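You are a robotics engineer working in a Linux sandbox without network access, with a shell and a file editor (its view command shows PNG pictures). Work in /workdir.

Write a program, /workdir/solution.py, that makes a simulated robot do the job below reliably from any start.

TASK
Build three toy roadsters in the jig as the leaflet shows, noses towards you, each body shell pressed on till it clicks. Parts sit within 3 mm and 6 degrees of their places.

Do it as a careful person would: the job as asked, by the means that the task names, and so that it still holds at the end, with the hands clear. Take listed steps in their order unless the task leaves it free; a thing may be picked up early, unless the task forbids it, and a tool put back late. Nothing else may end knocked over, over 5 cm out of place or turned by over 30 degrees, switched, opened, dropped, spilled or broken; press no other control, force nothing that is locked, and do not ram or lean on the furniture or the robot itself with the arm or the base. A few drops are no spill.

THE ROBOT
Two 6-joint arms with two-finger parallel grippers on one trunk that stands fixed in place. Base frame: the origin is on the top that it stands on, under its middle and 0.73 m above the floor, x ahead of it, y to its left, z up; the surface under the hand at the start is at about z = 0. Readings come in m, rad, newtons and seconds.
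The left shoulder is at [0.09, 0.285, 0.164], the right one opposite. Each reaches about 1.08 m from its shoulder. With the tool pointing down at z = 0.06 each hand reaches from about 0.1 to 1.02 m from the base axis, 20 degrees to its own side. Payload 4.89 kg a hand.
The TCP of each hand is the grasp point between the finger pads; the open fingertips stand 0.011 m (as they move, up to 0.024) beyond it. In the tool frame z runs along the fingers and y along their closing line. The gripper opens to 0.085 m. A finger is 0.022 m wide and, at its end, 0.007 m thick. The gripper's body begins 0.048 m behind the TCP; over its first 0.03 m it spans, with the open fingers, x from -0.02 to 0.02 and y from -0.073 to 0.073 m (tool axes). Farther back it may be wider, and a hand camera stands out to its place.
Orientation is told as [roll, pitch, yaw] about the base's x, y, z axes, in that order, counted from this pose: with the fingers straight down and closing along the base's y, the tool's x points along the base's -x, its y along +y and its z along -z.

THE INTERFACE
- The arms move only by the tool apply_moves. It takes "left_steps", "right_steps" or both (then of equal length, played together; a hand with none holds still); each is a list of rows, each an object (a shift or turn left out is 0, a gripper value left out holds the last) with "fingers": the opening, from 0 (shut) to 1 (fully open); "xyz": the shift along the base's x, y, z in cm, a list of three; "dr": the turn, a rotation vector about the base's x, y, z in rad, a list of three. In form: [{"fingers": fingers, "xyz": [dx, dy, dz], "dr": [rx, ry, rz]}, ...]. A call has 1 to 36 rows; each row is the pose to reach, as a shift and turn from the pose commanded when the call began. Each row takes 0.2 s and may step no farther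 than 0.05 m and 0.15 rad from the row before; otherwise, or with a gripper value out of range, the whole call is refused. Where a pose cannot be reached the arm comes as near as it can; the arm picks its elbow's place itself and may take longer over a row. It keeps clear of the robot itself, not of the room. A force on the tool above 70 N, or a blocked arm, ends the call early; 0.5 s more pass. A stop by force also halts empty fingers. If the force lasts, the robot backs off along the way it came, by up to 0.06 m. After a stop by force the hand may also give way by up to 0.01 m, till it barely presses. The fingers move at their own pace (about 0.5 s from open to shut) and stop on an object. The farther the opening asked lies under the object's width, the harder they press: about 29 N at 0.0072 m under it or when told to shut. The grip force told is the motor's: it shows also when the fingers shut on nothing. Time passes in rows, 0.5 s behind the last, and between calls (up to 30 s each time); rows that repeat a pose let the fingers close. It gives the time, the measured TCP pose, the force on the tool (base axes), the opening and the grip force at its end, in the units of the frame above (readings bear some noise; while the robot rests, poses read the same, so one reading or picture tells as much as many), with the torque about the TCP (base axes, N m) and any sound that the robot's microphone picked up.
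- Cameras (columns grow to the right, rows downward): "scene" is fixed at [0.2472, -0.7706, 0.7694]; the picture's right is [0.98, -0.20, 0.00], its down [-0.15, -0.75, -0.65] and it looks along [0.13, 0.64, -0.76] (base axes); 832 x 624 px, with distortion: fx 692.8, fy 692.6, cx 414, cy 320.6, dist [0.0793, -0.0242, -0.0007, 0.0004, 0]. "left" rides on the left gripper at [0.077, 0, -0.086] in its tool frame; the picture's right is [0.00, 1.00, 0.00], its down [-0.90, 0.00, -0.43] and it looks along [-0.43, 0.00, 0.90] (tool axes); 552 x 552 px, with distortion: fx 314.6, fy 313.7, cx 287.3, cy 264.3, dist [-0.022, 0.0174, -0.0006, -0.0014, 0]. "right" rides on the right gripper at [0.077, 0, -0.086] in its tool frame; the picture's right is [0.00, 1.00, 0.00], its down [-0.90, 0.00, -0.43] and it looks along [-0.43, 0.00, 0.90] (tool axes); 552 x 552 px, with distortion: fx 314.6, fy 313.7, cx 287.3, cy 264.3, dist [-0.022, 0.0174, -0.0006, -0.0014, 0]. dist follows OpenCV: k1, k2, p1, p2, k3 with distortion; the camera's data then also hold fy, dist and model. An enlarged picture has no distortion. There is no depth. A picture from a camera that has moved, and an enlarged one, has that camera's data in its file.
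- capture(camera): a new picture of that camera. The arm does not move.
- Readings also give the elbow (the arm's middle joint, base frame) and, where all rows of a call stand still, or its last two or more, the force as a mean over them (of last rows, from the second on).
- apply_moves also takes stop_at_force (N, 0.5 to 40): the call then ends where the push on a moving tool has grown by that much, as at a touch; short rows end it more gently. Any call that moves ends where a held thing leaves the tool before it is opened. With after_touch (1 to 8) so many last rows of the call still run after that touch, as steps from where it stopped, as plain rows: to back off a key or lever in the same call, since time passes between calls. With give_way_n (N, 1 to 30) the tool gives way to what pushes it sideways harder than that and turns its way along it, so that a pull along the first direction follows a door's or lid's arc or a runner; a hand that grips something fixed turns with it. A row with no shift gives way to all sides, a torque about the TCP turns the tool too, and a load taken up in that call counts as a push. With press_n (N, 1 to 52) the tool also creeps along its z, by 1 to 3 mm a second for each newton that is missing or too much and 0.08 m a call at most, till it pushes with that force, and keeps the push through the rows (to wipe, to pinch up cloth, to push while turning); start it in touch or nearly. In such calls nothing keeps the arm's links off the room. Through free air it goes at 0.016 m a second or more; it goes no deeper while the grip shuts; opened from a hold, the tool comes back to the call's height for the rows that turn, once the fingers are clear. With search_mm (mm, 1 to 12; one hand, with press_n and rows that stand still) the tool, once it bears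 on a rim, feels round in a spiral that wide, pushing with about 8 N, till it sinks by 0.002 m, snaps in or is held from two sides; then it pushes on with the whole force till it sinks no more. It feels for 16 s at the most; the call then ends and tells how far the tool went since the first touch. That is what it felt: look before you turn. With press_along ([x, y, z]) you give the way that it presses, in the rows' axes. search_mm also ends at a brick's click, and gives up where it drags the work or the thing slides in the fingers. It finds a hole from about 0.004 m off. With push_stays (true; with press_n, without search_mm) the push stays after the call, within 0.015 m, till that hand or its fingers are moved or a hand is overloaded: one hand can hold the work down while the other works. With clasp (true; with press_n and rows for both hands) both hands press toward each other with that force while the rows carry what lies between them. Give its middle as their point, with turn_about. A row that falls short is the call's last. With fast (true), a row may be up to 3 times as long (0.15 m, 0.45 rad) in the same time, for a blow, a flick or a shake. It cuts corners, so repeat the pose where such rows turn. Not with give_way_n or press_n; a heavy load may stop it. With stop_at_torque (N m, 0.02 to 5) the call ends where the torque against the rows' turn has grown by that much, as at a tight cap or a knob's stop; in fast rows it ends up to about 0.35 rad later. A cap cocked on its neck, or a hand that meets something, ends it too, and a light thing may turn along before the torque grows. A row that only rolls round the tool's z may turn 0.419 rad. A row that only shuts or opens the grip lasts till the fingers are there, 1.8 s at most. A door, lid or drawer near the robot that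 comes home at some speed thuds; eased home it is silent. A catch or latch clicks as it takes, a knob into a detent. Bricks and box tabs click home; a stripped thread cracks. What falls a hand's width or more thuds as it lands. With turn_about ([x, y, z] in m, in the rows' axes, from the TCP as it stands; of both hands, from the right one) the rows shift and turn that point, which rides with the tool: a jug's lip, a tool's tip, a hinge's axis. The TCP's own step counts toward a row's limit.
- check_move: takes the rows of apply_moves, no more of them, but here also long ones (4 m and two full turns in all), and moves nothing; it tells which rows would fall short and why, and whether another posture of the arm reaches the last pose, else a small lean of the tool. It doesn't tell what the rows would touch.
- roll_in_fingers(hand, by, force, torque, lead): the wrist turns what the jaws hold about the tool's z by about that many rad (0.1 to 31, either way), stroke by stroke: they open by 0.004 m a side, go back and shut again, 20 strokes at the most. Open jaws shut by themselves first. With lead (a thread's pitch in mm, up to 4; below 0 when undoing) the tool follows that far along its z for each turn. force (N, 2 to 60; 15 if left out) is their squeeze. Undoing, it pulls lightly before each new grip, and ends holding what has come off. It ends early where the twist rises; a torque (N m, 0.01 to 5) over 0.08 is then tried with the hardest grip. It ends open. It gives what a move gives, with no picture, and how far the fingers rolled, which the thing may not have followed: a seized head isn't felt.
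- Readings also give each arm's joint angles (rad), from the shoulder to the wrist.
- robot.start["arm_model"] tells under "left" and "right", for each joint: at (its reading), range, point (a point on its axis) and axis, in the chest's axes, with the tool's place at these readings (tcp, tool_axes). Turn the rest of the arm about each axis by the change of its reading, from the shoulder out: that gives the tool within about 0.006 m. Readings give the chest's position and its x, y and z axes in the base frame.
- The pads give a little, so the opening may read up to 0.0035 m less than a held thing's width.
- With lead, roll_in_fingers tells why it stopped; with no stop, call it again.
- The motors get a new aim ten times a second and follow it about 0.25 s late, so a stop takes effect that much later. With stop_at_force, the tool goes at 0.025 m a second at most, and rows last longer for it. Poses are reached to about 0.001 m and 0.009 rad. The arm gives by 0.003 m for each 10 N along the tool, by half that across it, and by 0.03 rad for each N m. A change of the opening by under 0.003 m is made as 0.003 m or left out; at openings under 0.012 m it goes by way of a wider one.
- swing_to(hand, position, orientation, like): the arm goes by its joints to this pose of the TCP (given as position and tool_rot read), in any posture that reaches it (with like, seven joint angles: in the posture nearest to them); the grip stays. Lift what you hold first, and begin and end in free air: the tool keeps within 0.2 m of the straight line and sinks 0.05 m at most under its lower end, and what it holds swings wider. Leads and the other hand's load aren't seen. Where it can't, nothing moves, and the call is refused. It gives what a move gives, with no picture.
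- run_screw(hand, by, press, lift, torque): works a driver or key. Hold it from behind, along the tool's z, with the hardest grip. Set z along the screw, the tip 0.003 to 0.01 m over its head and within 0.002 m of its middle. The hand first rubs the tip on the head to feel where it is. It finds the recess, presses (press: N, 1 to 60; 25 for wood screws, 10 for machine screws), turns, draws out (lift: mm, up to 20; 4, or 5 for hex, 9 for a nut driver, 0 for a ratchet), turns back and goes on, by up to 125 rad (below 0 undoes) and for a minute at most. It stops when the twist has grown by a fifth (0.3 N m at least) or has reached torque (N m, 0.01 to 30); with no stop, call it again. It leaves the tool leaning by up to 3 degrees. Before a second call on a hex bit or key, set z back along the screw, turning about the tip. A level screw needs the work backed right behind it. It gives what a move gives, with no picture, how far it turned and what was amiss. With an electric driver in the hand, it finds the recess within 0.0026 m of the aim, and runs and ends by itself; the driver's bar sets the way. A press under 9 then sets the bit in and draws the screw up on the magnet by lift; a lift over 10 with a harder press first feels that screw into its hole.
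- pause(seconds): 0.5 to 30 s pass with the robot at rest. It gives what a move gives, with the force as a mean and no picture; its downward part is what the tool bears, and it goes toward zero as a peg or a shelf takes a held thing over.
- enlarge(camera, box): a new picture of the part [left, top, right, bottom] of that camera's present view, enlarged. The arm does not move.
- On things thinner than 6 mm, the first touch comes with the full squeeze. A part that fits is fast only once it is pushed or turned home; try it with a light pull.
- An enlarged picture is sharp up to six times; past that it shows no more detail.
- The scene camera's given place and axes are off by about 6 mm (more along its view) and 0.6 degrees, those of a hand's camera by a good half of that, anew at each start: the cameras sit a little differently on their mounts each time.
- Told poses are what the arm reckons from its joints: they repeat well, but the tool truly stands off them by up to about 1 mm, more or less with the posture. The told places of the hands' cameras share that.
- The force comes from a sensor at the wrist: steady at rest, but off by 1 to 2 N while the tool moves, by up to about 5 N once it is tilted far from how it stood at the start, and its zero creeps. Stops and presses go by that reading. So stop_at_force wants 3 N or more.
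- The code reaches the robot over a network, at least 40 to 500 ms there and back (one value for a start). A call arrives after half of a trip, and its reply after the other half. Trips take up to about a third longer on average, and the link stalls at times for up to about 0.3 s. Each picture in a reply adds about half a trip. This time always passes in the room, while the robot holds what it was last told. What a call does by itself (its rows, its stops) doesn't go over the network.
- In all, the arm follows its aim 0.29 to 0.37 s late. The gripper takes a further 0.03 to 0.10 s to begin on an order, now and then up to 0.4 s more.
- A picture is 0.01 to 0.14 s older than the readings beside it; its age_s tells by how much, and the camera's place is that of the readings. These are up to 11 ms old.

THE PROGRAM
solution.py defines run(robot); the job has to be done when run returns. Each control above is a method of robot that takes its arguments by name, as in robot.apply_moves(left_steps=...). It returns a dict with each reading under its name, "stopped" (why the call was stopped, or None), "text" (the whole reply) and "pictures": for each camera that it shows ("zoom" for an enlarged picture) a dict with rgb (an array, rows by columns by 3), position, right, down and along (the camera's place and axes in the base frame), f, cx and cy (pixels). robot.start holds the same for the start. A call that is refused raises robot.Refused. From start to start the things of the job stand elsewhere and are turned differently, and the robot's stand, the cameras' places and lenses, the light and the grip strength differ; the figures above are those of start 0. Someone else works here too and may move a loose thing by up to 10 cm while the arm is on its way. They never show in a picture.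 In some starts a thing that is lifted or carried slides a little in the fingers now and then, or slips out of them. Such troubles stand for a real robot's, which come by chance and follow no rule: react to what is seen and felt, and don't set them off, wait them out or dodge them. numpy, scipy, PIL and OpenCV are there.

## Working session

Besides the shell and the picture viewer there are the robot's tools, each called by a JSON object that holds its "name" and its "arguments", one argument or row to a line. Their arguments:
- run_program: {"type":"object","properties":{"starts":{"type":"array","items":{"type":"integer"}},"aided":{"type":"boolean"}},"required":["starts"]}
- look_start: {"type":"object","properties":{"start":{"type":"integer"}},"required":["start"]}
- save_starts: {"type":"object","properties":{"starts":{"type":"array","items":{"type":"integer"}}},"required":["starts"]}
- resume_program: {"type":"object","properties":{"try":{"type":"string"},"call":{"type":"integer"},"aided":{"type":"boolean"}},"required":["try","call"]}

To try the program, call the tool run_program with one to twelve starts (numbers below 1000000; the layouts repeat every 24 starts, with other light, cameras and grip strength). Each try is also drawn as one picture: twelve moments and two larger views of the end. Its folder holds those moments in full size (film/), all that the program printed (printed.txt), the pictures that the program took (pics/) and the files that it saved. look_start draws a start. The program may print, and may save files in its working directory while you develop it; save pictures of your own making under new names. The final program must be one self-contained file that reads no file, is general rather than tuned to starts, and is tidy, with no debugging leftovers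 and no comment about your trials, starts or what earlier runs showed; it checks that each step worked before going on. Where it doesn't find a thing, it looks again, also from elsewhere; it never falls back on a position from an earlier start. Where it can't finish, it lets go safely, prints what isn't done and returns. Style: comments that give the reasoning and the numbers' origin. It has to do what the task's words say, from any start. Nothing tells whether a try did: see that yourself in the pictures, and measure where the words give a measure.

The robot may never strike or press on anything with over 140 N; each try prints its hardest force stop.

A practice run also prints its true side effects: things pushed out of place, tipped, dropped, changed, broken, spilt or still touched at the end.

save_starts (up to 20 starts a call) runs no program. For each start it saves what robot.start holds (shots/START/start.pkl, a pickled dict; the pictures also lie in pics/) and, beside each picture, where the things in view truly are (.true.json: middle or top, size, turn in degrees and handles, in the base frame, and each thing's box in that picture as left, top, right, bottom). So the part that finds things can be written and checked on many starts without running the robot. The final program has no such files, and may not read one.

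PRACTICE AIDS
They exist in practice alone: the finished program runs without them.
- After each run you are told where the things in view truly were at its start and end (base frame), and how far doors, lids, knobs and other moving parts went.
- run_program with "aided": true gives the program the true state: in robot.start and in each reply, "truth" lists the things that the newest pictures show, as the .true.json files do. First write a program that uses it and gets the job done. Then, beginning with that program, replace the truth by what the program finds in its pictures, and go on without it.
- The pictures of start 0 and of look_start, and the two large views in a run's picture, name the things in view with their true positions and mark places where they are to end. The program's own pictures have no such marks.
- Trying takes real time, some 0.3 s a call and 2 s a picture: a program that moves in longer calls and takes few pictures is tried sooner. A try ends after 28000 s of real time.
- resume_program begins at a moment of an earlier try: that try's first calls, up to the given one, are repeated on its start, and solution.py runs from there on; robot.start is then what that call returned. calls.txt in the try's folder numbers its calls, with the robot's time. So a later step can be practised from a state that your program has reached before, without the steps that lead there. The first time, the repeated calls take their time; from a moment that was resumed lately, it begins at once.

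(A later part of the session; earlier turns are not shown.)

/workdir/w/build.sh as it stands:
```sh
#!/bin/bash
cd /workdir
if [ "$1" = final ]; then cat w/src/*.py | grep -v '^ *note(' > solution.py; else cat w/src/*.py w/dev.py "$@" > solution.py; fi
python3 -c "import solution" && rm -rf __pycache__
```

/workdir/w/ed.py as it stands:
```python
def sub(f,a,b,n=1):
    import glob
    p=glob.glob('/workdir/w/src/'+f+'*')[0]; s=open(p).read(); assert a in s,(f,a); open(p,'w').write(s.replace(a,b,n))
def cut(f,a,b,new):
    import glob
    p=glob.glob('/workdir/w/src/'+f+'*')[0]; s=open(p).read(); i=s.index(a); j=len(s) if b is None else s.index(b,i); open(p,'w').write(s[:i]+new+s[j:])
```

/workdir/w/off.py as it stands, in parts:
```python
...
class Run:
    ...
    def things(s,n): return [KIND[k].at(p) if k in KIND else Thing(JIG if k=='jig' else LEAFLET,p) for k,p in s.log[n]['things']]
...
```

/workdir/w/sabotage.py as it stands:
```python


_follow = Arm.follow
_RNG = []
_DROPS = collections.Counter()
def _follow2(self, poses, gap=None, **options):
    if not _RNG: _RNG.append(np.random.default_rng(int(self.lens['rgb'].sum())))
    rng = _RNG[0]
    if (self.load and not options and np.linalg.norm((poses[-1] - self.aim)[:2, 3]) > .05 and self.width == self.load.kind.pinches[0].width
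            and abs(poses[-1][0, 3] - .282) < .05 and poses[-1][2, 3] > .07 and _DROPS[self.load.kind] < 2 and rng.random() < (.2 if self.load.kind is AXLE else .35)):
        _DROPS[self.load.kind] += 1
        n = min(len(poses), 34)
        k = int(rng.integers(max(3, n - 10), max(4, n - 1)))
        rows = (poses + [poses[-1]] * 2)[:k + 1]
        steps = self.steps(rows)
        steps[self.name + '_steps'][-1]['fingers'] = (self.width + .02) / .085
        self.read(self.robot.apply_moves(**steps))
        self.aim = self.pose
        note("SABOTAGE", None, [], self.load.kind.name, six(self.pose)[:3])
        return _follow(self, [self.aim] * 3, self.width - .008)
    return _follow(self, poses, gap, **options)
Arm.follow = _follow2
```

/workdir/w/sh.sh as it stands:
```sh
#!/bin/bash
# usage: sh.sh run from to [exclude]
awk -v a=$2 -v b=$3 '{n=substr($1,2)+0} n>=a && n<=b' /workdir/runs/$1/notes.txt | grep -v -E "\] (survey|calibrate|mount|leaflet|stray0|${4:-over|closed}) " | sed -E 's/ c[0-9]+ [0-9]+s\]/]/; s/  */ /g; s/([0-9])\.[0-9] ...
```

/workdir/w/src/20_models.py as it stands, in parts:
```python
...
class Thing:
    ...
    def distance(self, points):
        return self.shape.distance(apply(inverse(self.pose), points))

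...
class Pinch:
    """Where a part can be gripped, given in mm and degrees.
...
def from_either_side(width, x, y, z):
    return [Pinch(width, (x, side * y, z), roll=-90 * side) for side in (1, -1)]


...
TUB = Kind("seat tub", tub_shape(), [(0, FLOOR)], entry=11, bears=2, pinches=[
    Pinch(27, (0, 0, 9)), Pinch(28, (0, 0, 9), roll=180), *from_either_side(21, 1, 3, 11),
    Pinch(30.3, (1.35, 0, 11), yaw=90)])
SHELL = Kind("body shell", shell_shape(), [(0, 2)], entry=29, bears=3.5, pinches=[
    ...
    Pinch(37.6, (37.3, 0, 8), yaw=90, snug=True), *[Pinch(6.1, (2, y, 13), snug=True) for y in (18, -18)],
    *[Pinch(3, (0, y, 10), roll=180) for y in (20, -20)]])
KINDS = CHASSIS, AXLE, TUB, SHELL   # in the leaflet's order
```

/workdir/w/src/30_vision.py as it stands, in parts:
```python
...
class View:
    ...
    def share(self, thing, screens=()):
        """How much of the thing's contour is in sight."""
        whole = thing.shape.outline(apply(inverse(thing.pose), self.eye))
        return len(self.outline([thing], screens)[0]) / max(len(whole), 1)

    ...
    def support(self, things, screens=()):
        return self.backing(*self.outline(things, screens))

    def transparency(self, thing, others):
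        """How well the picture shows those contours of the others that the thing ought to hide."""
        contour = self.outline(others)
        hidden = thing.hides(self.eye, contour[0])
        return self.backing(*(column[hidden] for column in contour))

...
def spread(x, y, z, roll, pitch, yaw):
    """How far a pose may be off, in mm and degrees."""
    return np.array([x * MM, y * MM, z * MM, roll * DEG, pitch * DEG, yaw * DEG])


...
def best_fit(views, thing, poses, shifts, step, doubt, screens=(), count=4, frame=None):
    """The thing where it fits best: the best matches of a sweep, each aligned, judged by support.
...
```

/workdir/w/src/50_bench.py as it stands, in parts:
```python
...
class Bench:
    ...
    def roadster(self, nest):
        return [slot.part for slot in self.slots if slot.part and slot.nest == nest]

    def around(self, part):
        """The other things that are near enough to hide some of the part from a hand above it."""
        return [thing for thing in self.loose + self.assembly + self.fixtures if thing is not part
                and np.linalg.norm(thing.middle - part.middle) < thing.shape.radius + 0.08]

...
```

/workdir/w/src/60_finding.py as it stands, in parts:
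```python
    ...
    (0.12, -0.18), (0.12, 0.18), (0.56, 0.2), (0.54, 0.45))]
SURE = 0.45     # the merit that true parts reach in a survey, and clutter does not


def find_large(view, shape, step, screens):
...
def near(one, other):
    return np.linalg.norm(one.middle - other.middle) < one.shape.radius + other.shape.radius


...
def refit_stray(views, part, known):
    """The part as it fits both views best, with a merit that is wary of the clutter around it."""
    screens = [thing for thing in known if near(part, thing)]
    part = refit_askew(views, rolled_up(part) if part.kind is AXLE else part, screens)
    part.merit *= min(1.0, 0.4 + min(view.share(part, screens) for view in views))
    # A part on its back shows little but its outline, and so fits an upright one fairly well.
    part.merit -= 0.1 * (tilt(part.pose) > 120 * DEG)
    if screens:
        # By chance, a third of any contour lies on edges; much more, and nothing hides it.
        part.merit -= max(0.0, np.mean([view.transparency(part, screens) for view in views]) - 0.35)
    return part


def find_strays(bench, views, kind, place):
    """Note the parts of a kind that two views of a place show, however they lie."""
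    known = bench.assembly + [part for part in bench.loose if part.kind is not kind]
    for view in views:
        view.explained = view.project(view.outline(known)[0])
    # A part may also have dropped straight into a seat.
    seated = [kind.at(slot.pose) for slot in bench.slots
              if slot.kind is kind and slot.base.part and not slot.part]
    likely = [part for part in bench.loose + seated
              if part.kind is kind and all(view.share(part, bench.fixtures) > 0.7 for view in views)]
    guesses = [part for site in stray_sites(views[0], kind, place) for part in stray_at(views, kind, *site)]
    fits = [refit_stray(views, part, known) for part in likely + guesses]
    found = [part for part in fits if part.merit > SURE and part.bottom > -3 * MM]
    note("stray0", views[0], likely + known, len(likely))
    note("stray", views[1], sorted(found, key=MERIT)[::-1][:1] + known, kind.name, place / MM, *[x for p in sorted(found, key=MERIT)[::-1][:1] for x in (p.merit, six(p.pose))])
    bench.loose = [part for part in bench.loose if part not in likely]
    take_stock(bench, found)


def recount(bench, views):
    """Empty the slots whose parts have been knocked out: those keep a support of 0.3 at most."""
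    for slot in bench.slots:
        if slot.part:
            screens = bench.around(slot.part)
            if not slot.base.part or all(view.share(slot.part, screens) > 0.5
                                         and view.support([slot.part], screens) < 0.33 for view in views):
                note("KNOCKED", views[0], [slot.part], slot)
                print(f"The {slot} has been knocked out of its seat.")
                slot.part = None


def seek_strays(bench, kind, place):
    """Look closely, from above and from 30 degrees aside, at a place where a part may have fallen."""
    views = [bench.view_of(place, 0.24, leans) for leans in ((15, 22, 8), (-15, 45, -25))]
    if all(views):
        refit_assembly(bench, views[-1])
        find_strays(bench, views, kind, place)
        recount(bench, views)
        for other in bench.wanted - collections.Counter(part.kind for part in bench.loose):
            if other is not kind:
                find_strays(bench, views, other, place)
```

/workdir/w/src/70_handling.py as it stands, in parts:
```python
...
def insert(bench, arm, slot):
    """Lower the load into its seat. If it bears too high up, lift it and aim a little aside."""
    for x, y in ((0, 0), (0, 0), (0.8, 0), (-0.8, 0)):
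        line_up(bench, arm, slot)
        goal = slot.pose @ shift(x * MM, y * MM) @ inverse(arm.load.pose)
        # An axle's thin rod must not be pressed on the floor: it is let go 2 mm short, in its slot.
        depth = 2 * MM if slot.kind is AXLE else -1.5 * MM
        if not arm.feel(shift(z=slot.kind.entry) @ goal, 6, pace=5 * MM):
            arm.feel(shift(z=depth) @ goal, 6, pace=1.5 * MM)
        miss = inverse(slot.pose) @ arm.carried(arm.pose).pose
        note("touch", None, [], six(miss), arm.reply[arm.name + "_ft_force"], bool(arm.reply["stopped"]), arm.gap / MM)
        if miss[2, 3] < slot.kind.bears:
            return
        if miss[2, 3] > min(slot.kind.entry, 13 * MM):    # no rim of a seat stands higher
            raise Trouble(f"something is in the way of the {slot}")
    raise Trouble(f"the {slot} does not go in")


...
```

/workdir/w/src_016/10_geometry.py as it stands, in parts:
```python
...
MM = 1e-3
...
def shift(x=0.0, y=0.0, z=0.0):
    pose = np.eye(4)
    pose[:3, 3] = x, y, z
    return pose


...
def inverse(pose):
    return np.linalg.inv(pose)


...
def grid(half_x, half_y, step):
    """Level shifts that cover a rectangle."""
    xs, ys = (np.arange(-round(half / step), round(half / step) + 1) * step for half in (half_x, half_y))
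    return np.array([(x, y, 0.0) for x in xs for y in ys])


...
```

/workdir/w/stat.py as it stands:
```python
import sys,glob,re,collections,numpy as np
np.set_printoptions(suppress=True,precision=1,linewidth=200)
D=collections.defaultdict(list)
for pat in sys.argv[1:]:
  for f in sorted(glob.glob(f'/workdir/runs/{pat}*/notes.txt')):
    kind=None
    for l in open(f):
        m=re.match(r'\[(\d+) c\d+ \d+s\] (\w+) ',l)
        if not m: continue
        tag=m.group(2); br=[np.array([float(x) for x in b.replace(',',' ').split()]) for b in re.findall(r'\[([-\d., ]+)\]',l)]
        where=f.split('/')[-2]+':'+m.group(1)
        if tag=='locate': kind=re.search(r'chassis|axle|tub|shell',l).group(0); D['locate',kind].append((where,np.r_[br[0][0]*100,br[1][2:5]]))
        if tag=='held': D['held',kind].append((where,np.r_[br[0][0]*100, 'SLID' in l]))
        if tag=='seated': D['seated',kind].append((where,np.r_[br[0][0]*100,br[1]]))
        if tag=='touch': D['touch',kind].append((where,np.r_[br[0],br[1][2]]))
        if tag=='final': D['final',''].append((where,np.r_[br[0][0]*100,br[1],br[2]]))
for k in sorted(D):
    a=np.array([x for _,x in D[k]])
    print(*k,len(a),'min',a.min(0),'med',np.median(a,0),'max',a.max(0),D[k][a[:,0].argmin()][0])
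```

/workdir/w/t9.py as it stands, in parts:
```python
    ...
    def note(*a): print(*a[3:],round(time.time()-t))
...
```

```bash
cd /workdir && python3 - <<'E'
import sys; sys.path.insert(0,'w')
from ed import *
sub('20','''    Pinch(30.3, (1.35, 0, 11), yaw=90)])''','''    Pinch(30.3, (1.35, 0, 11), yaw=90), *[Pinch(28, (x, 0, 2)) for x in (18, -18)]])''')
sub('20','''    *[Pinch(3, (0, y, 10), roll=180) for y in (20, -20)]])''','''    *[Pinch(3, (0, y, 10), roll=180) for y in (20, -20)], *[Pinch(44.5, (x, 0, 4)) for x in (38, -38)]])''')
E
python3 w/t17.py | sed 's/array//'; w/build.sh w/sabotage.py
```

```text
Counter({(1, 'direct'): 823, (0, 'direct'): 344, (1, 'interim'): 43, (0, 'interim'): 3})
(0, 'interim', 16, 'chassis', ([152., 324.,   0.]))
(0, 'interim', 17, 'seat tub', ([ 128., -289.,   -7.]))
(0, 'interim', 20, 'seat tub', ([ 118., -301.,  -33.]))
```

{"name": "run_program", "arguments": {
  "starts": [22,16,2,25,33],
  "aided": true
}}

```text
start 22: the program ran to its end; ended at 1741 s after 535 calls; force stops 0; side effects: car axle00 on the floor; picture: runs/018_start22/film.png
truly, at the start (base frame, m): roadster chassis middle [0.146, 0.206, 0.007], turned -98.0 degrees; wheel axle middle [0.423, 0.375, 0.013], turned -4.0 degrees; wheel axle middle [0.42, 0.343, 0.013], turned -4.0 degrees; seat tub middle [0.395, -0.141, 0.013], turned -32.0 degrees; roadster chassis middle [0.293, 0.209, 0.007], turned -107.0 degrees; wheel axle middle [0.418, 0.311, 0.013], turned -4.0 degrees; wheel axle middle [0.415, 0.279, 0.013], turned -4.0 degrees; seat tub middle [0.409, -0.306, 0.013], turned -26.0 degrees; roadster chassis middle [0.201, 0.37, 0.007], turned -121.0 degrees; wheel axle middle [0.413, 0.247, 0.013], turned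 -4.0 degrees; wheel axle middle [0.41, 0.215, 0.013], turned -4.0 degrees; seat tub middle [0.362, -0.424, 0.013], turned -112.0 degrees; body shell middle [0.248, -0.173, 0.015], turned -104.0 degrees; body shell middle [0.258, -0.253, 0.015], turned -94.0 degrees; body shell middle [0.242, -0.325, 0.015], turned -90.0 degrees; roadster leaflet middle [0.587, -0.257, 0.133], turned -90.0 degrees
truly, at the end (base frame, m): roadster chassis middle [0.281, 0.02, 0.021], turned -90.0 degrees; wheel axle middle [0.604, 1.054, -0.721], turned 63.0 degrees; wheel axle middle [0.249, 0.02, 0.018], turned -90.0 degrees; seat tub middle [0.395, -0.141, 0.013], turned -32.0 degrees; roadster chassis middle [0.281, -0.068, 0.021], turned -91.0 degrees; wheel axle middle [0.248, -0.067, 0.018], turned -91.0 degrees; wheel axle middle [0.314, -0.069, 0.018], turned -91.0 degrees; seat tub middle [0.409, -0.306, 0.013], turned -26.0 degrees; roadster chassis middle [0.281, 0.108, 0.021], turned -90.0 degrees; wheel axle middle [0.314, 0.02, 0.018], turned -90.0 degrees; wheel axle middle [0.315, 0.107, 0.018], turned -91.0 degrees; seat tub middle [0.362, -0.424, 0.013], turned -112.0 degrees; body shell middle [0.248, -0.173, 0.015], turned -104.0 degrees; body shell middle [0.258, -0.253, 0.015], turned -94.0 degrees; body shell middle [0.242, -0.325, 0.015], turned -90.0 degrees
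Trying again: the chassis slipped out of the fingers.
Trying again: the chassis slipped out of the fingers.
Trying again: the chassis slipped out of the fingers.
Trying again: the fingers did not get hold of the chassis as planned.
Trying again: something is in the way of the rear wheel axle of roadster 1.
Trying again: the wheel axle slipped out of the fingers.
Trying again: the wheel axle slipped out of the fingers.
Trying again: the fingers did not get hold of the wheel axle as planned.
Stopped: no wheel axle is to be found within reach.
Not done: the front wheel axle of roadster 3 is not in; the seat tub of roadster 1 is not in; the seat tub of roadster 2 is not in; the seat tub of roadster 3 is not in; the body shell of roadster 1 is not in; the body shell of roadster 2 is not in; the body shell of roadster 3 is not in.
END 1741s sim, 2616s real

start 16: the program ran to its end; ended at 1390 s after 513 calls; force stops 0; side effects: none; picture: runs/018_start16/film.png
truly, at the start (base frame, m): roadster chassis middle [0.209, 0.152, 0.007], turned -74.0 degrees; wheel axle middle [0.391, 0.333, 0.013], turned -10.0 degrees; wheel axle middle [0.386, 0.302, 0.013], turned -10.0 degrees; seat tub middle [0.37, -0.241, 0.013], turned -3.0 degrees; roadster chassis middle [0.239, 0.22, 0.007], turned -89.0 degrees; wheel axle middle [0.381, 0.27, 0.013], turned -10.0 degrees; wheel axle middle [0.375, 0.239, 0.013], turned -10.0 degrees; seat tub middle [0.359, -0.339, 0.013], turned -5.0 degrees; roadster chassis middle [0.152, 0.324, 0.007], turned -90.0 degrees; wheel axle middle [0.37, 0.207, 0.013], turned -10.0 degrees; wheel axle middle [0.365, 0.176, 0.013], turned -10.0 degrees; seat tub middle [0.332, -0.48, 0.013], turned -64.0 degrees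; body shell middle [0.27, -0.212, 0.015], turned -87.0 degrees; body shell middle [0.247, -0.296, 0.015], turned -89.0 degrees; body shell middle [0.189, -0.39, 0.015], turned -92.0 degrees; roadster leaflet middle [0.547, -0.337, 0.133], turned -94.0 degrees
truly, at the end (base frame, m): wheel axle middle [0.25, -0.117, 0.018], turned -90.0 degrees; wheel axle middle [0.315, -0.03, 0.018], turned -89.0 degrees; seat tub middle [0.283, -0.031, 0.03], turned -89.0 degrees; roadster chassis middle [0.281, -0.031, 0.021], turned -90.0 degrees; wheel axle middle [0.315, -0.118, 0.018], turned -90.0 degrees; wheel axle middle [0.249, 0.058, 0.018], turned -90.0 degrees; seat tub middle [0.282, -0.117, 0.03], turned -90.0 degrees; wheel axle middle [0.25, -0.031, 0.018], turned -90.0 degrees; wheel axle middle [0.316, 0.059, 0.018], turned -92.0 degrees; seat tub middle [0.283, 0.059, 0.03], turned -90.0 degrees; body shell middle [0.281, -0.118, 0.031], turned -90.0 degrees; body shell middle [0.281, -0.031, 0.031], turned -89.0 degrees; body shell middle [0.281, 0.058, 0.031], turned -91.0 degrees
Trying again: the chassis slipped out of the fingers.
Trying again: the chassis slipped out of the fingers.
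Trying again: the wheel axle slipped out of the fingers.
Trying again: the seat tub slipped out of the fingers.
Trying again: the fingers did not get hold of the seat tub as planned.
Trying again: the fingers did not get hold of the seat tub as planned.
Trying again: the seat tub slipped out of the fingers.
Trying again: the body shell slipped out of the fingers.
Three roadsters stand in the jig.
END 1390s sim, 2248s real

start 2: the program ran to its end; ended at 3804 s after 1216 calls; force stops 0; side effects: none; picture: runs/018_start2/film.png
truly, at the start (base frame, m): roadster chassis middle [0.155, 0.148, 0.007], turned -58.0 degrees; wheel axle middle [0.493, 0.326, 0.013], turned -24.0 degrees; wheel axle middle [0.48, 0.297, 0.013], turned -24.0 degrees; seat tub middle [0.355, -0.232, 0.013], turned -9.0 degrees; roadster chassis middle [0.292, 0.188, 0.007], turned -109.0 degrees; wheel axle middle [0.467, 0.267, 0.013], turned -24.0 degrees; wheel axle middle [0.454, 0.238, 0.013], turned -24.0 degrees; seat tub middle [0.354, -0.406, 0.013], turned 18.0 degrees; roadster chassis middle [0.248, 0.329, 0.007], turned -59.0 degrees; wheel axle middle [0.441, 0.209, 0.013], turned -24.0 degrees; wheel axle middle [0.429, 0.18, 0.013], turned -24.0 degrees; seat tub middle [0.279, -0.493, 0.013], turned -78.0 degrees; body shell middle [0.234, -0.209, 0.015], turned -89.0 degrees; body shell middle [0.257, -0.294, 0.015], turned -111.0 degrees; body shell middle [0.241, -0.389, 0.015], turned -94.0 degrees; axle rack middle [0.461, 0.253, 0.004], turned -114.0 degrees
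truly, at the end (base frame, m): roadster chassis middle [0.281, -0.118, 0.021], turned -92.0 degrees; wheel axle middle [0.25, 0.058, 0.018], turned -90.0 degrees; wheel axle middle [0.249, -0.117, 0.028], turned -92.0 degrees; seat tub middle [0.283, -0.03, 0.03], turned -90.0 degrees; roadster chassis middle [0.281, -0.03, 0.021], turned -90.0 degrees; wheel axle middle [0.249, -0.03, 0.018], turned -90.0 degrees; wheel axle middle [0.315, 0.058, 0.018], turned -90.0 degrees; seat tub middle [0.282, -0.119, 0.03], turned -92.0 degrees; roadster chassis middle [0.281, 0.058, 0.021], turned -90.0 degrees; wheel axle middle [0.315, -0.12, 0.018], turned -92.0 degrees; wheel axle middle [0.315, -0.03, 0.018], turned -90.0 degrees; seat tub middle [0.428, -0.093, 0.013], turned 79.0 degrees; body shell middle [0.234, -0.21, 0.015], turned -90.0 degrees; body shell middle [0.257, -0.294, 0.015], turned -111.0 degrees; body shell middle [0.241, -0.389, 0.015], turned -94.0 degrees
Trying again: the chassis slipped out of the fingers.
Trying again: the chassis slipped out of the fingers.
Trying again: the chassis is not where it was seen.
Trying again: the wheel axle slipped out of the fingers.
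Trying again: the seat tub slipped out of the fingers.
Trying again: the seat tub is not where it was seen.
Trying again: the fingers did not get hold of the seat tub as planned.
Trying again: the fingers did not get hold of the seat tub as planned.
Trying again: the fingers did not get hold of the seat tub as planned.
Trying again: the fingers did not get hold of the seat tub as planned.
The front wheel axle of roadster 1 has been knocked out of its seat.
Trying again: the fingers did not get hold of the seat tub as planned.
Trying again: the fingers did not get hold of the seat tub as planned.
Trying again: the front wheel axle of roadster 1 does not go in.
Trying again: the front wheel axle of roadster 1 does not go in.
Trying again: the wheel axle slipped out of the fingers.
Trying again: the front wheel axle of roadster 1 does not go in.
Trying again: the front wheel axle of roadster 1 does not go in.
Trying again: the front wheel axle of roadster 1 does not go in.
Trying again: the front wheel axle of roadster 1 does not go in.
Trying again: the front wheel axle of roadster 1 does not go in.
Trying again: the front wheel axle of roadster 1 does not go in.
Trying again: the front wheel axle of roadster 1 does not go in.
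Trying again: the front wheel axle of roadster 1 does not go in.
Trying again: the front wheel axle of roadster 1 does not go in.
Trying again: the front wheel axle of roadster 1 does not go in.
Stopped: the front wheel axle of roadster 1 failed 16 times.
Not done: the front wheel axle of roadster 1 is not in; the seat tub of roadster 3 is not in; the body shell of roadster 1 is not in; the body shell of roadster 2 is not in; the body shell of roadster 3 is not in.
END 3804s sim, 5905s real

start 25: the program ran to its end; ended at 828 s after 376 calls; force stops 0; side effects: none; picture: runs/018_start25/film.png
truly, at the start (base frame, m): roadster chassis middle [0.227, 0.175, 0.007], turned -94.0 degrees; wheel axle middle [0.354, 0.347, 0.013], turned 3.0 degrees; wheel axle middle [0.356, 0.315, 0.013], turned 3.0 degrees; seat tub middle [0.366, -0.228, 0.013], turned -13.0 degrees; roadster chassis middle [0.215, 0.25, 0.007], turned -94.0 degrees; wheel axle middle [0.358, 0.283, 0.013], turned 3.0 degrees; wheel axle middle [0.36, 0.251, 0.013], turned 3.0 degrees; seat tub middle [0.303, -0.372, 0.013], turned -21.0 degrees; roadster chassis middle [0.24, 0.335, 0.007], turned -114.0 degrees; wheel axle middle [0.361, 0.219, 0.013], turned 3.0 degrees; wheel axle middle [0.363, 0.187, 0.013], turned 3.0 degrees; seat tub middle [0.318, -0.496, 0.013], turned -98.0 degrees; body shell middle [0.119, -0.215, 0.015], turned -88.0 degrees; body shell middle [0.254, -0.263, 0.015], turned -78.0 degrees; body shell middle [0.197, -0.378, 0.015], turned -101.0 degrees; roadster leaflet middle [0.563, -0.296, 0.133], turned -71.0 degrees
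truly, at the end (base frame, m): roadster chassis middle [0.281, -0.119, 0.021], turned -90.0 degrees; wheel axle middle [0.25, 0.057, 0.018], turned -90.0 degrees; wheel axle middle [0.315, -0.119, 0.018], turned -90.0 degrees; seat tub middle [0.282, -0.118, 0.03], turned -90.0 degrees; roadster chassis middle [0.281, -0.03, 0.021], turned -90.0 degrees; wheel axle middle [0.249, -0.119, 0.018], turned -90.0 degrees; wheel axle middle [0.315, -0.03, 0.018], turned -90.0 degrees; seat tub middle [0.282, -0.03, 0.03], turned -91.0 degrees; wheel axle middle [0.315, 0.058, 0.018], turned -90.0 degrees; wheel axle middle [0.249, -0.03, 0.018], turned -91.0 degrees; seat tub middle [0.282, 0.058, 0.03], turned -90.0 degrees; body shell middle [0.281, -0.119, 0.031], turned -90.0 degrees; body shell middle [0.281, -0.03, 0.031], turned -90.0 degrees; body shell middle [0.282, 0.058, 0.031], turned -90.0 degrees
Trying again: the fingers did not get hold of the chassis as planned.
Trying again: the wheel axle slipped out of the fingers.
Trying again: the body shell slipped out of the fingers.
Three roadsters stand in the jig.
END 828s sim, 1289s real

start 33: the program ran to its end; ended at 1000 s after 440 calls; force stops 0; side effects: none; picture: runs/018_start33/film.png
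truly, at the start (base frame, m): roadster chassis middle [0.203, 0.246, 0.007], turned -66.0 degrees; wheel axle middle [0.501, 0.365, 0.013], turned 0.0 degrees; wheel axle middle [0.501, 0.333, 0.013], turned 0.0 degrees; seat tub middle [0.346, -0.124, 0.013], turned 15.0 degrees; roadster chassis middle [0.258, 0.331, 0.007], turned -97.0 degrees; wheel axle middle [0.501, 0.301, 0.013], turned 0.0 degrees; wheel axle middle [0.501, 0.269, 0.013], turned 0.0 degrees; seat tub middle [0.345, -0.236, 0.013], turned -11.0 degrees; roadster chassis middle [0.362, 0.429, 0.007], turned -90.0 degrees; wheel axle middle [0.501, 0.237, 0.013], turned 0.0 degrees; wheel axle middle [0.501, 0.205, 0.013], turned 0.0 degrees; seat tub middle [0.328, -0.389, 0.013], turned -102.0 degrees; body shell middle [0.212, -0.104, 0.015], turned -92.0 degrees; body shell middle [0.218, -0.17, 0.015], turned -87.0 degrees; body shell middle [0.214, -0.276, 0.015], turned -101.0 degrees; roadster leaflet middle [0.562, -0.208, 0.133], turned -108.0 degrees
truly, at the end (base frame, m): wheel axle middle [0.314, 0.157, 0.018], turned -90.0 degrees; wheel axle middle [0.25, -0.019, 0.018], turned 91.0 degrees; seat tub middle [0.283, -0.019, 0.03], turned -89.0 degrees; roadster chassis middle [0.281, 0.07, 0.021], turned -89.0 degrees; wheel axle middle [0.249, 0.069, 0.018], turned -89.0 degrees; wheel axle middle [0.249, 0.158, 0.018], turned -90.0 degrees; seat tub middle [0.282, 0.07, 0.03], turned -89.0 degrees; roadster chassis middle [0.281, -0.018, 0.021], turned -89.0 degrees; wheel axle middle [0.315, -0.019, 0.018], turned -90.0 degrees; wheel axle middle [0.315, 0.07, 0.018], turned -89.0 degrees; seat tub middle [0.281, 0.157, 0.03], turned -90.0 degrees; body shell middle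 [0.281, -0.018, 0.031], turned -89.0 degrees; body shell middle [0.281, 0.07, 0.031], turned -89.0 degrees; body shell middle [0.281, 0.157, 0.031], turned -90.0 degrees
Trying again: the chassis slipped out of the fingers.
Trying again: the chassis slipped out of the fingers.
Trying again: the wheel axle slipped out of the fingers.
Trying again: the wheel axle slipped out of the fingers.
Trying again: the seat tub slipped out of the fingers.
Trying again: the body shell slipped out of the fingers.
Trying again: the body shell is not where it was seen.
Three roadsters stand in the jig.
END 1000s sim, 1702s real
```

```bash
cd /workdir; g(){ grep "$2" runs/$1/notes.txt | sed -n "${3:-1}p" | sed 's/^\[\([0-9]*\).*/\1/'; }; n=$(g 018_start22 'in the way'); w/sh.sh 018_start22 $((n-6)) $((n+1)) none; n=$(g 018_start22 'get hold of the wheel'); w/sh.sh 018_start22 $((n-8)) $((n+3)) none; echo; n=$(g 018_start25 'get hold'); w/sh.sh 018_start25 $((n-4)) $((n+3)) none;  echo; n=$(g 018_start2 'tub slipped'); w/sh.sh 018_start2 $((n-1)) $((n+24)) none
```

```text
[80] locate [0.89, 0] axle [415 279 12 0 0 85] [0 0 0 0 0 0] TRUE [415, 279, 13] y86 t2
[81] closed 45.90 [0 0 0 0 0 0] [0, 0, 1] 23.30 
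[82] held [0.91]  45.90 TRUE [416, 279, 13] y85 t0
[83] held [0.88]  45.90 TRUE [314, -68, 65] y0 t0
[84] over [0.88, 0.73] [0 0 46 0 0 0] TRUE [314, -68, 65] y0 t0
[85] touch [0 0 11 0 0 0] [0, -0, 1] True 45.60 
[86] TROUBLE rear axle#1 something is in the way of the rear axle#1 
[87] laid [430 29 20 0 0 0] 0.15 hand 0.11 
[181] stray [0.91, 0] axle [200 -300 0] 
[183] stray [0.47, 0] axle [410 -300 0] 0.52 [507 -333 61 -35 66 -96] TRUE [314, -69, 18] y-1 t15
[184] grip right 4.27 pinch 2 [-15 0 179] 30.00 [507 -333 61 -35 66 -96] 
[185] locate [0.63, 0] axle [500 -341 68 -31 71 -87] [8 -8 1 -3 0 9] TRUE [314, -69, 18] y-1 t15
[186] grip right 2.76 pinch 2 [-31 0 177] 30.00 [500 -341 68 -31 71 -87] 
[187] locate [0.74, 0] axle [500 -343 74 -26 71 -81] [0 -5 2 0 0 6] TRUE [314, -69, 18] y-1 t15
[188] closed 10.10 [0 0 0 0 0 0] [-0, -2, 1] 0.20 
[189] TROUBLE front axle#3 the fingers did not get hold of the axle as planned 
[192] stray [0.43, 0] axle [468 -335 0] 0.54 [525 -253 41 25 65 124] TRUE [314, -69, 18] y-1 t15

[16] grip left 0.49 pinch 0 [0 10 0] 48.00 [228 175 0 0 0 -4] 
[17] locate [0.71, 0.27] chassis [227 174 0 0 0 -4] [0 0 0 0 0 0] TRUE [227, 175, 7] y-4 t0
[18] closed 28.30 [0 0 0 0 0 0] [0, -0, 0] 0.10 
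[19] TROUBLE chassis#1 the fingers did not get hold of the chassis as planned 
[22] stray [0.64, 0.78] chassis [231 174 0] 0.64 [146 189 2 1 3 9] TRUE [146, 191, 7] y9 t0

[161] SABOTAGE tub [290 -99 91] 
[162] TROUBLE tub#3 the tub slipped out of the fingers 
[165] stray [0.75, 0.53] tub [290 -99 0] 
[169] grip left -0.14 pinch 0 [0 0 0] 39.00 [418 189 0 0 0 65] 
[170] locate [0.32] tub [416 191 -3 -5 10 66] [1 2 -3 1 11 0] TRUE [283, -30, 30] y0 t0
[171] TROUBLE tub#3 the tub is not where it was seen 
[174] stray [0.38, 0] tub [418 188 0] 
[185] stray [0.67, 0.75] tub [281 -118 0] 0.64 [238 -148 22 2 -133 118] TRUE [239, -161, 21] y23 t96
[186] grip left 1.61 pinch 3 [18 0 179] 33.00 [238 -148 22 2 -133 118] 
```

```bash
cd /workdir && w/sh.sh 018_start2 186 250 'over|stray' | cut -c1-120; g(){ grep "$2" runs/$1/notes.txt | sed -n "${3:-1}p" | sed 's/^\[\([0-9]*\).*/\1/'; }; n=$(g 018_start16 'get hold'); w/sh.sh 018_start16 $((n-3)) $((n+15)) 'over|stray' | cut -c1-120; python3 w/off.py 018_start2 164 165 187 194
```

```text
[186] grip left 1.61 pinch 3 [18 0 179] 33.00 [238 -148 22 2 -133 118] 
[187] locate [0.68, 0.33] tub [238 -148 22 2 -131 119] [0 0 0 1 0 0] TRUE [239, -161, 21] y23 t96
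[188] closed 26.00 [0 0 0 0 0 0] [0, -1, 1] 35.90 
[189] TROUBLE tub#3 the fingers did not get hold of the tub as planned 
[193] grip left 1.61 pinch 3 [0 10 0] 33.00 [239 -147 22 2 -133 117] 
[194] locate [0.72, 0] tub [239 -146 22 1 -131 119] [0 0 0 1 0 0] TRUE [240, -160, 21] y25 t95
[195] closed 26.00 [0 0 0 0 0 0] [0, -1, 0] 35.10 
[196] TROUBLE tub#3 the fingers did not get hold of the tub as planned 
[200] grip left 2.25 pinch 3 [0 20 0] 33.00 [240 -145 23 4 -130 117] 
[201] locate [0.69, 0] tub [239 -145 22 9 -125 115] [0 0 0 1 0 -5] TRUE [241, -158, 21] y31 t94
[202] closed 26.00 [0 0 0 0 0 0] [0, -1, 1] 35.40 
[203] TROUBLE tub#3 the fingers did not get hold of the tub as planned 
[207] grip left 2.64 pinch 3 [0 20 0] 33.00 [240 -141 20 0 -118 131] 
[208] locate [0.62, 0.42] tub [241 -140 27 2 -117 128] [0 -6 0 0 0 -3] TRUE [241, -154, 21] y177 t85
[209] grip right 0.72 pinch 3 [0 0 180] 33.00 [241 -140 27 2 -117 128] 
[210] locate [0, 0.39] tub [241 -141 20 -3 -119 132] [0 6 0 0 0 5] TRUE [241, -154, 21] y177 t85
[211] grip left 2.77 pinch 3 [0 20 0] 33.00 [241 -141 20 -3 -119 132] 
[212] locate [0.63, 0.47] tub [240 -141 21 3 -115 128] [0 0 0 0 0 -7] TRUE [241, -154, 21] y177 t85
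[213] closed 26.40 [0 0 0 0 0 0] [-0, -1, 1] 35.70 
[214] TROUBLE tub#3 the fingers did not get hold of the tub as planned 
[218] KNOCKED [0] front axle#1 TRUE [249, -116, 18] y-1 t134
[221] grip left 2.67 pinch 3 [0 20 0] 33.00 [242 -139 20 -4 -118 129] 
[222] locate [0.64, 0.38] tub [240 -138 18 6 -119 116] [2 2 -1 -5 0 -11] TRUE [241, -152, 21] y158 t88
[223] grip left 1.23 pinch 3 [39 0 175] 33.00 [240 -138 18 6 -119 116] 
[224] locate [0, 0.21] tub [241 -139 22 -4 -120 125] [0 -4 0 3 0 10] TRUE [241, -152, 21] y158 t88
[225] grip left 0.89 pinch 3 [18 0 179] 33.00 [241 -139 22 -4 -120 125] 
[226] locate [0.69, 0.28] tub [242 -139 20 -5 -120 127] [-1 1 0 0 0 1] TRUE [241, -152, 21] y158 t88
[227] closed 26.40 [0 0 0 0 0 0] [0, -2, 1] 35.60 
[228] TROUBLE tub#3 the fingers did not get hold of the tub as planned 
[232] grip left 2.80 pinch 3 [39 0 175] 33.00 [242 -139 20 -5 -120 127] 
[233] locate [0.75, 0.23] tub [245 -140 20 -15 -113 123] [-2 0 0 1 9 0] TRUE [242, -153, 21] y165 t86
[234] closed 26.00 [0 0 0 0 0 0] [-0, -4, 2] 35.90 
[235] TROUBLE front axle#1 the fingers did not get hold of the tub as planned 
[239] grip right 3.21 pinch 3 [0 0 180] 33.00 [245 -140 20 -15 -113 123] 
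[240] locate [0.69, 0.29] tub [247 -140 19 -15 -118 118] [-1 1 -1 -5 0 0] TRUE [243, -153, 21] y163 t86
[241] closed 21.60 [0 0 0 0 0 0] [-0, -0, 3] 35.70 
[242] laid [430 -89 9 -6 -42 158] 30.01 hand 59.99 
[246] grip right -0.35 pinch 0 [0 0 0] 57.80 [250 -115 16 2 0 0] 
[247] locate [0.83, 0] axle [248 -115 18 2 0 -3] [-1 0 1 0 0 -3] TRUE [249, -116, 19] y-4 t135
[248] closed 46.00 [0 0 0 0 0 0] [-0, 0, 0] 27.80 
[249] held [0] SLID 0.82 [0 0 0 0 0 0] 0.88 [0 0 0 0 0 0] 46.00 TRUE [249, -116, 19] y-4 t135
[250] held [0.92]  46.00 TRUE [249, -119, 65] y0 t135
[140] grip right 0.40 pinch 2 [0 10 0] 33.00 [275 -65 20 90 6 6] 
[141] locate [0.77, 0] tub [275 -65 19 89 6 6] [0 -1 0 -1 0 0] TRUE [277, -79, 20] y-172 t90
[142] closed 25.90 [0 0 0 0 0 0] [0, -0, 1] 40.70 
[143] TROUBLE tub#2 the fingers did not get hold of the tub as planned 
[147] grip right 0.46 pinch 2 [0 0 0] 29.00 [273 -64 19 88 9 7] 
[148] locate [0.74, 0] tub [274 -63 19 89 8 8] [0 0 0 0 0 1] TRUE [277, -77, 20] y-169 t90
[149] closed 25.90 [0 0 0 0 0 0] [0, -0, 1] 40.80 
[150] TROUBLE tub#2 the fingers did not get hold of the tub as planned 
[154] grip right 0.62 pinch 2 [0 -12 0] 33.00 [272 -62 20 88 9 9] 
[155] locate [0.65, 0] tub [272 -61 20 88 9 9] [0 0 0 0 0 0] TRUE [276, -74, 20] y-168 t90
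[156] closed 20.90 [0 0 0 0 0 0] [0, -1, 0] 39.50 
[157] laid [430 -30 11 29 3 11] 29.80 hand 60.90 
```

View /workdir/w/a.png

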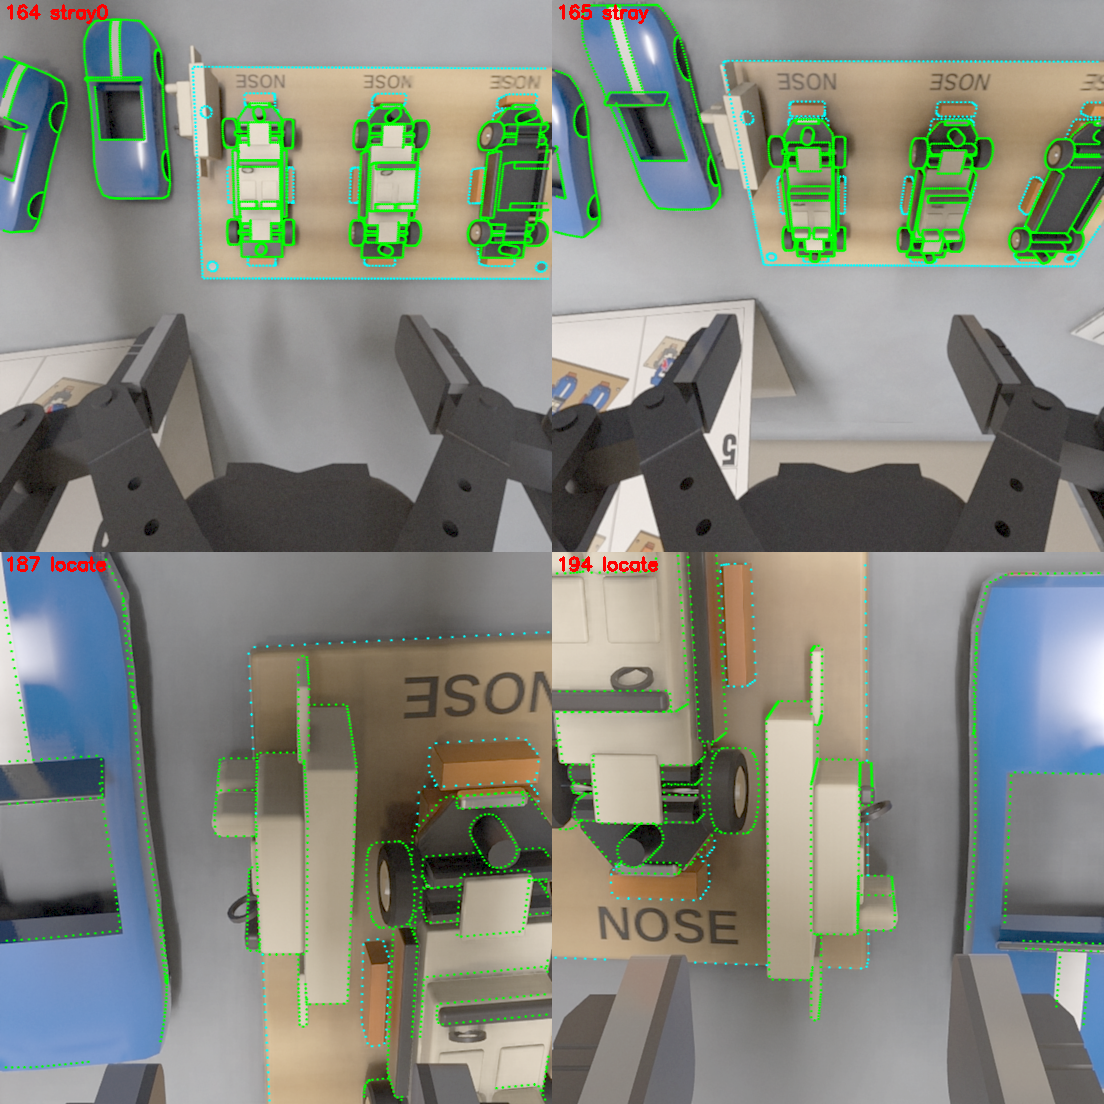

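```bash
cd /workdir && python3 - <<'E'
import sys; sys.path.insert(0,'w')
from ed import *
sub('20',"*from_either_side(21, 1, 3, 11)","*from_either_side(25.4, 8, 3, 12.6)")
cut('60','def recount(','def seek_strays','''def recount(bench, views):
    """Empty the slots whose parts have been knocked out; a part that is in keeps those under it in."""
    for slot in reversed(bench.slots):
        if slot.part and bench.roadster(slot.nest)[-1].kind is slot.kind:
            screens = bench.around(slot.part)
            seen = best_fit(views, slot.part, [slot.part.pose], grid(0.002, 0.003, MM), MM,
                            spread(1, 1, 0.5, 1, 1, 2), screens)
            if all(view.share(seen, screens) > 0.5 and view.support([seen], screens) < BY_CHANCE
                   for view in views):
                note("KNOCKED", views[0], [slot.part], slot)
                print(f"The {slot} has been knocked out of its seat.")
                slot.part = None


''')
sub('60','''        # By chance, a third of any contour lies on edges; much more, and nothing hides it.
        part.merit -= max(0.0, np.mean([view.transparency(part, screens) for view in views]) - 0.35)
    return part
''','''        part.merit -= max(0.0, np.mean([view.transparency(part, screens) for view in views]) - BY_CHANCE)
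    return part


def is_borne(part, things):
    """Whether the part lies on the table, on the rack or on one of the things."""
    gaps = [a.distance(b.points).min() for thing in things if near(part, thing)
            for a, b in ((part, thing), (thing, part))]
    return part.bottom > -3 * MM and (part.bottom < 12 * MM or min(gaps, default=1.0) < 4 * MM)
''')
sub('60','''SURE = 0.45     # the merit that true parts reach in a survey, and clutter does not
''','''SURE = 0.45         # the merit that true parts reach in a survey, and clutter does not
BY_CHANCE = 0.35    # among the parts in the jig, this much of any contour lies on some edge
''')
sub('60','part.merit > SURE and part.bottom > -3 * MM]','part.merit > SURE and is_borne(part, bench.assembly + bench.loose)]')
sub('70','''    for x, y in ((0, 0), (0, 0), (0.8, 0), (-0.8, 0)):
''','''    for again, x in enumerate((0, 0, 0.8, -0.8)):
''')
sub('70','shift(x * MM, y * MM) @ inverse(arm.load.pose)','shift(x * MM) @ inverse(arm.load.pose)')
sub('70','if miss[2, 3] > min(slot.kind.entry, 13 * MM):    # no rim','if again and miss[2, 3] > min(slot.kind.entry, 13 * MM):    # no rim')
E
w/build.sh; python3 w/stat.py 018
```

```text
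final  9 min [78.  -0.3 -0.4 -0.5 -0.2 -0.2 -0.7] med [80.   0.2 -0.1  0.   0.   0.1  0.3] max [85.   0.6  0.7  0.2  0.2  0.3  0.7] 018_start33:212
held axle 129 min [70.  0.] med [89.  0.] max [96.  1.] 018_start2:249
held chassis 41 min [73.  0.] med [80.  0.] max [86.  1.] 018_start2:37
held shell 21 min [77.  0.] med [84.  0.] max [90.  0.] 018_start16:210
held tub 26 min [81.  0.] med [84.  0.] max [89.  1.] 018_start16:174
locate axle 54 min [ 63.    8.6 -31.2 -13.3] med [89.  12.7 -0.1 -0.1] max [ 97.   74.2  23.  114.7] 018_start22:185
locate chassis 33 min [ 52.   -1.   -4.  -85.4] med [76.  -0.1 -0.2  0. ] max [ 83.   20.  166.1   0.9] 018_start2:46
locate shell 15 min [  39.    -0.4 -115.4  -10.8] med [79.   0.2 -0.1  0. ] max [ 89.   34.  113.5   1.4] 018_start33:188
locate tub 30 min [  32.    -3.3  -15.9 -131.4] med [78.   1.6  0.  -0.1] max [84.  27.3 89.7 10.9] 018_start2:170
seated axle 29 min [76.  -0.7 -0.7 -0.2 -0.7  0.  -0.6] med [85.  -0.1 -0.2  0.  -0.1  0.  -0.2] max [92.   0.3  0.3  0.1  0.6  0.   0.2] 018_start25:78
seated chassis 15 min [69.  -0.6 -0.7 -0.3 -1.1 -0.5 -0.4] med [74.   0.   0.  -0.1 -0.3 -0.2  0. ] max [81.   0.4  0.3  0.   0.2  0.2  0.2] 018_start22:23
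seated shell 9 min [72.  -0.8 -0.4 -0.5 -0.5 -0.2 -0.1] med [86.  -0.2 -0.1 -0.2 -0.1 -0.1  0.3] max [88.   0.8  0.2  0.1  0.2  0.2  0.5] 018_start25:175
seated tub 11 min [72.  -0.2 -0.4 -0.  -0.7 -0.3 -0.3] med [77.   0.1  0.   0.2 -0.1  0.1  0.1] max [83.   0.6  0.7  0.4  0.5  0.2  0.3] 018_start2:156
touch axle 78 min [-1.1 -0.6  1.3 -0.2 -0.4 -0.3 -0.9] med [0.  0.  9.5 0.  0.  0.  0.9] max [ 1.   0.5 11.7  0.4  0.3  0.3  3. ] 018_start2:510
touch chassis 15 min [-1.1 -0.5 -1.  -0.1 -0.3 -0.2  1.7] med [ 0.2  0.  -0.5  0.  -0.1  0.   3. ] max [0.7 0.6 0.3 0.3 0.3 0.2 3.7] 018_start22:50
touch shell 9 min [-0.4 -0.8  0.2 -0.3 -0.2 -0.2  1.1] med [ 0.4 -0.1  0.9  0.   0.   0.1  2.5] max [0.6 0.5 1.7 0.2 0.2 0.2 5.5] 018_start16:203
touch tub 11 min [-0.2 -0.2 -0.4 -0.2 -0.1 -0.3  1.2] med [0.1 0.3 0.  0.  0.  0.  4. ] max [0.5 0.7 0.1 0.2 0.1 0.2 5.9] 018_start16:129
```

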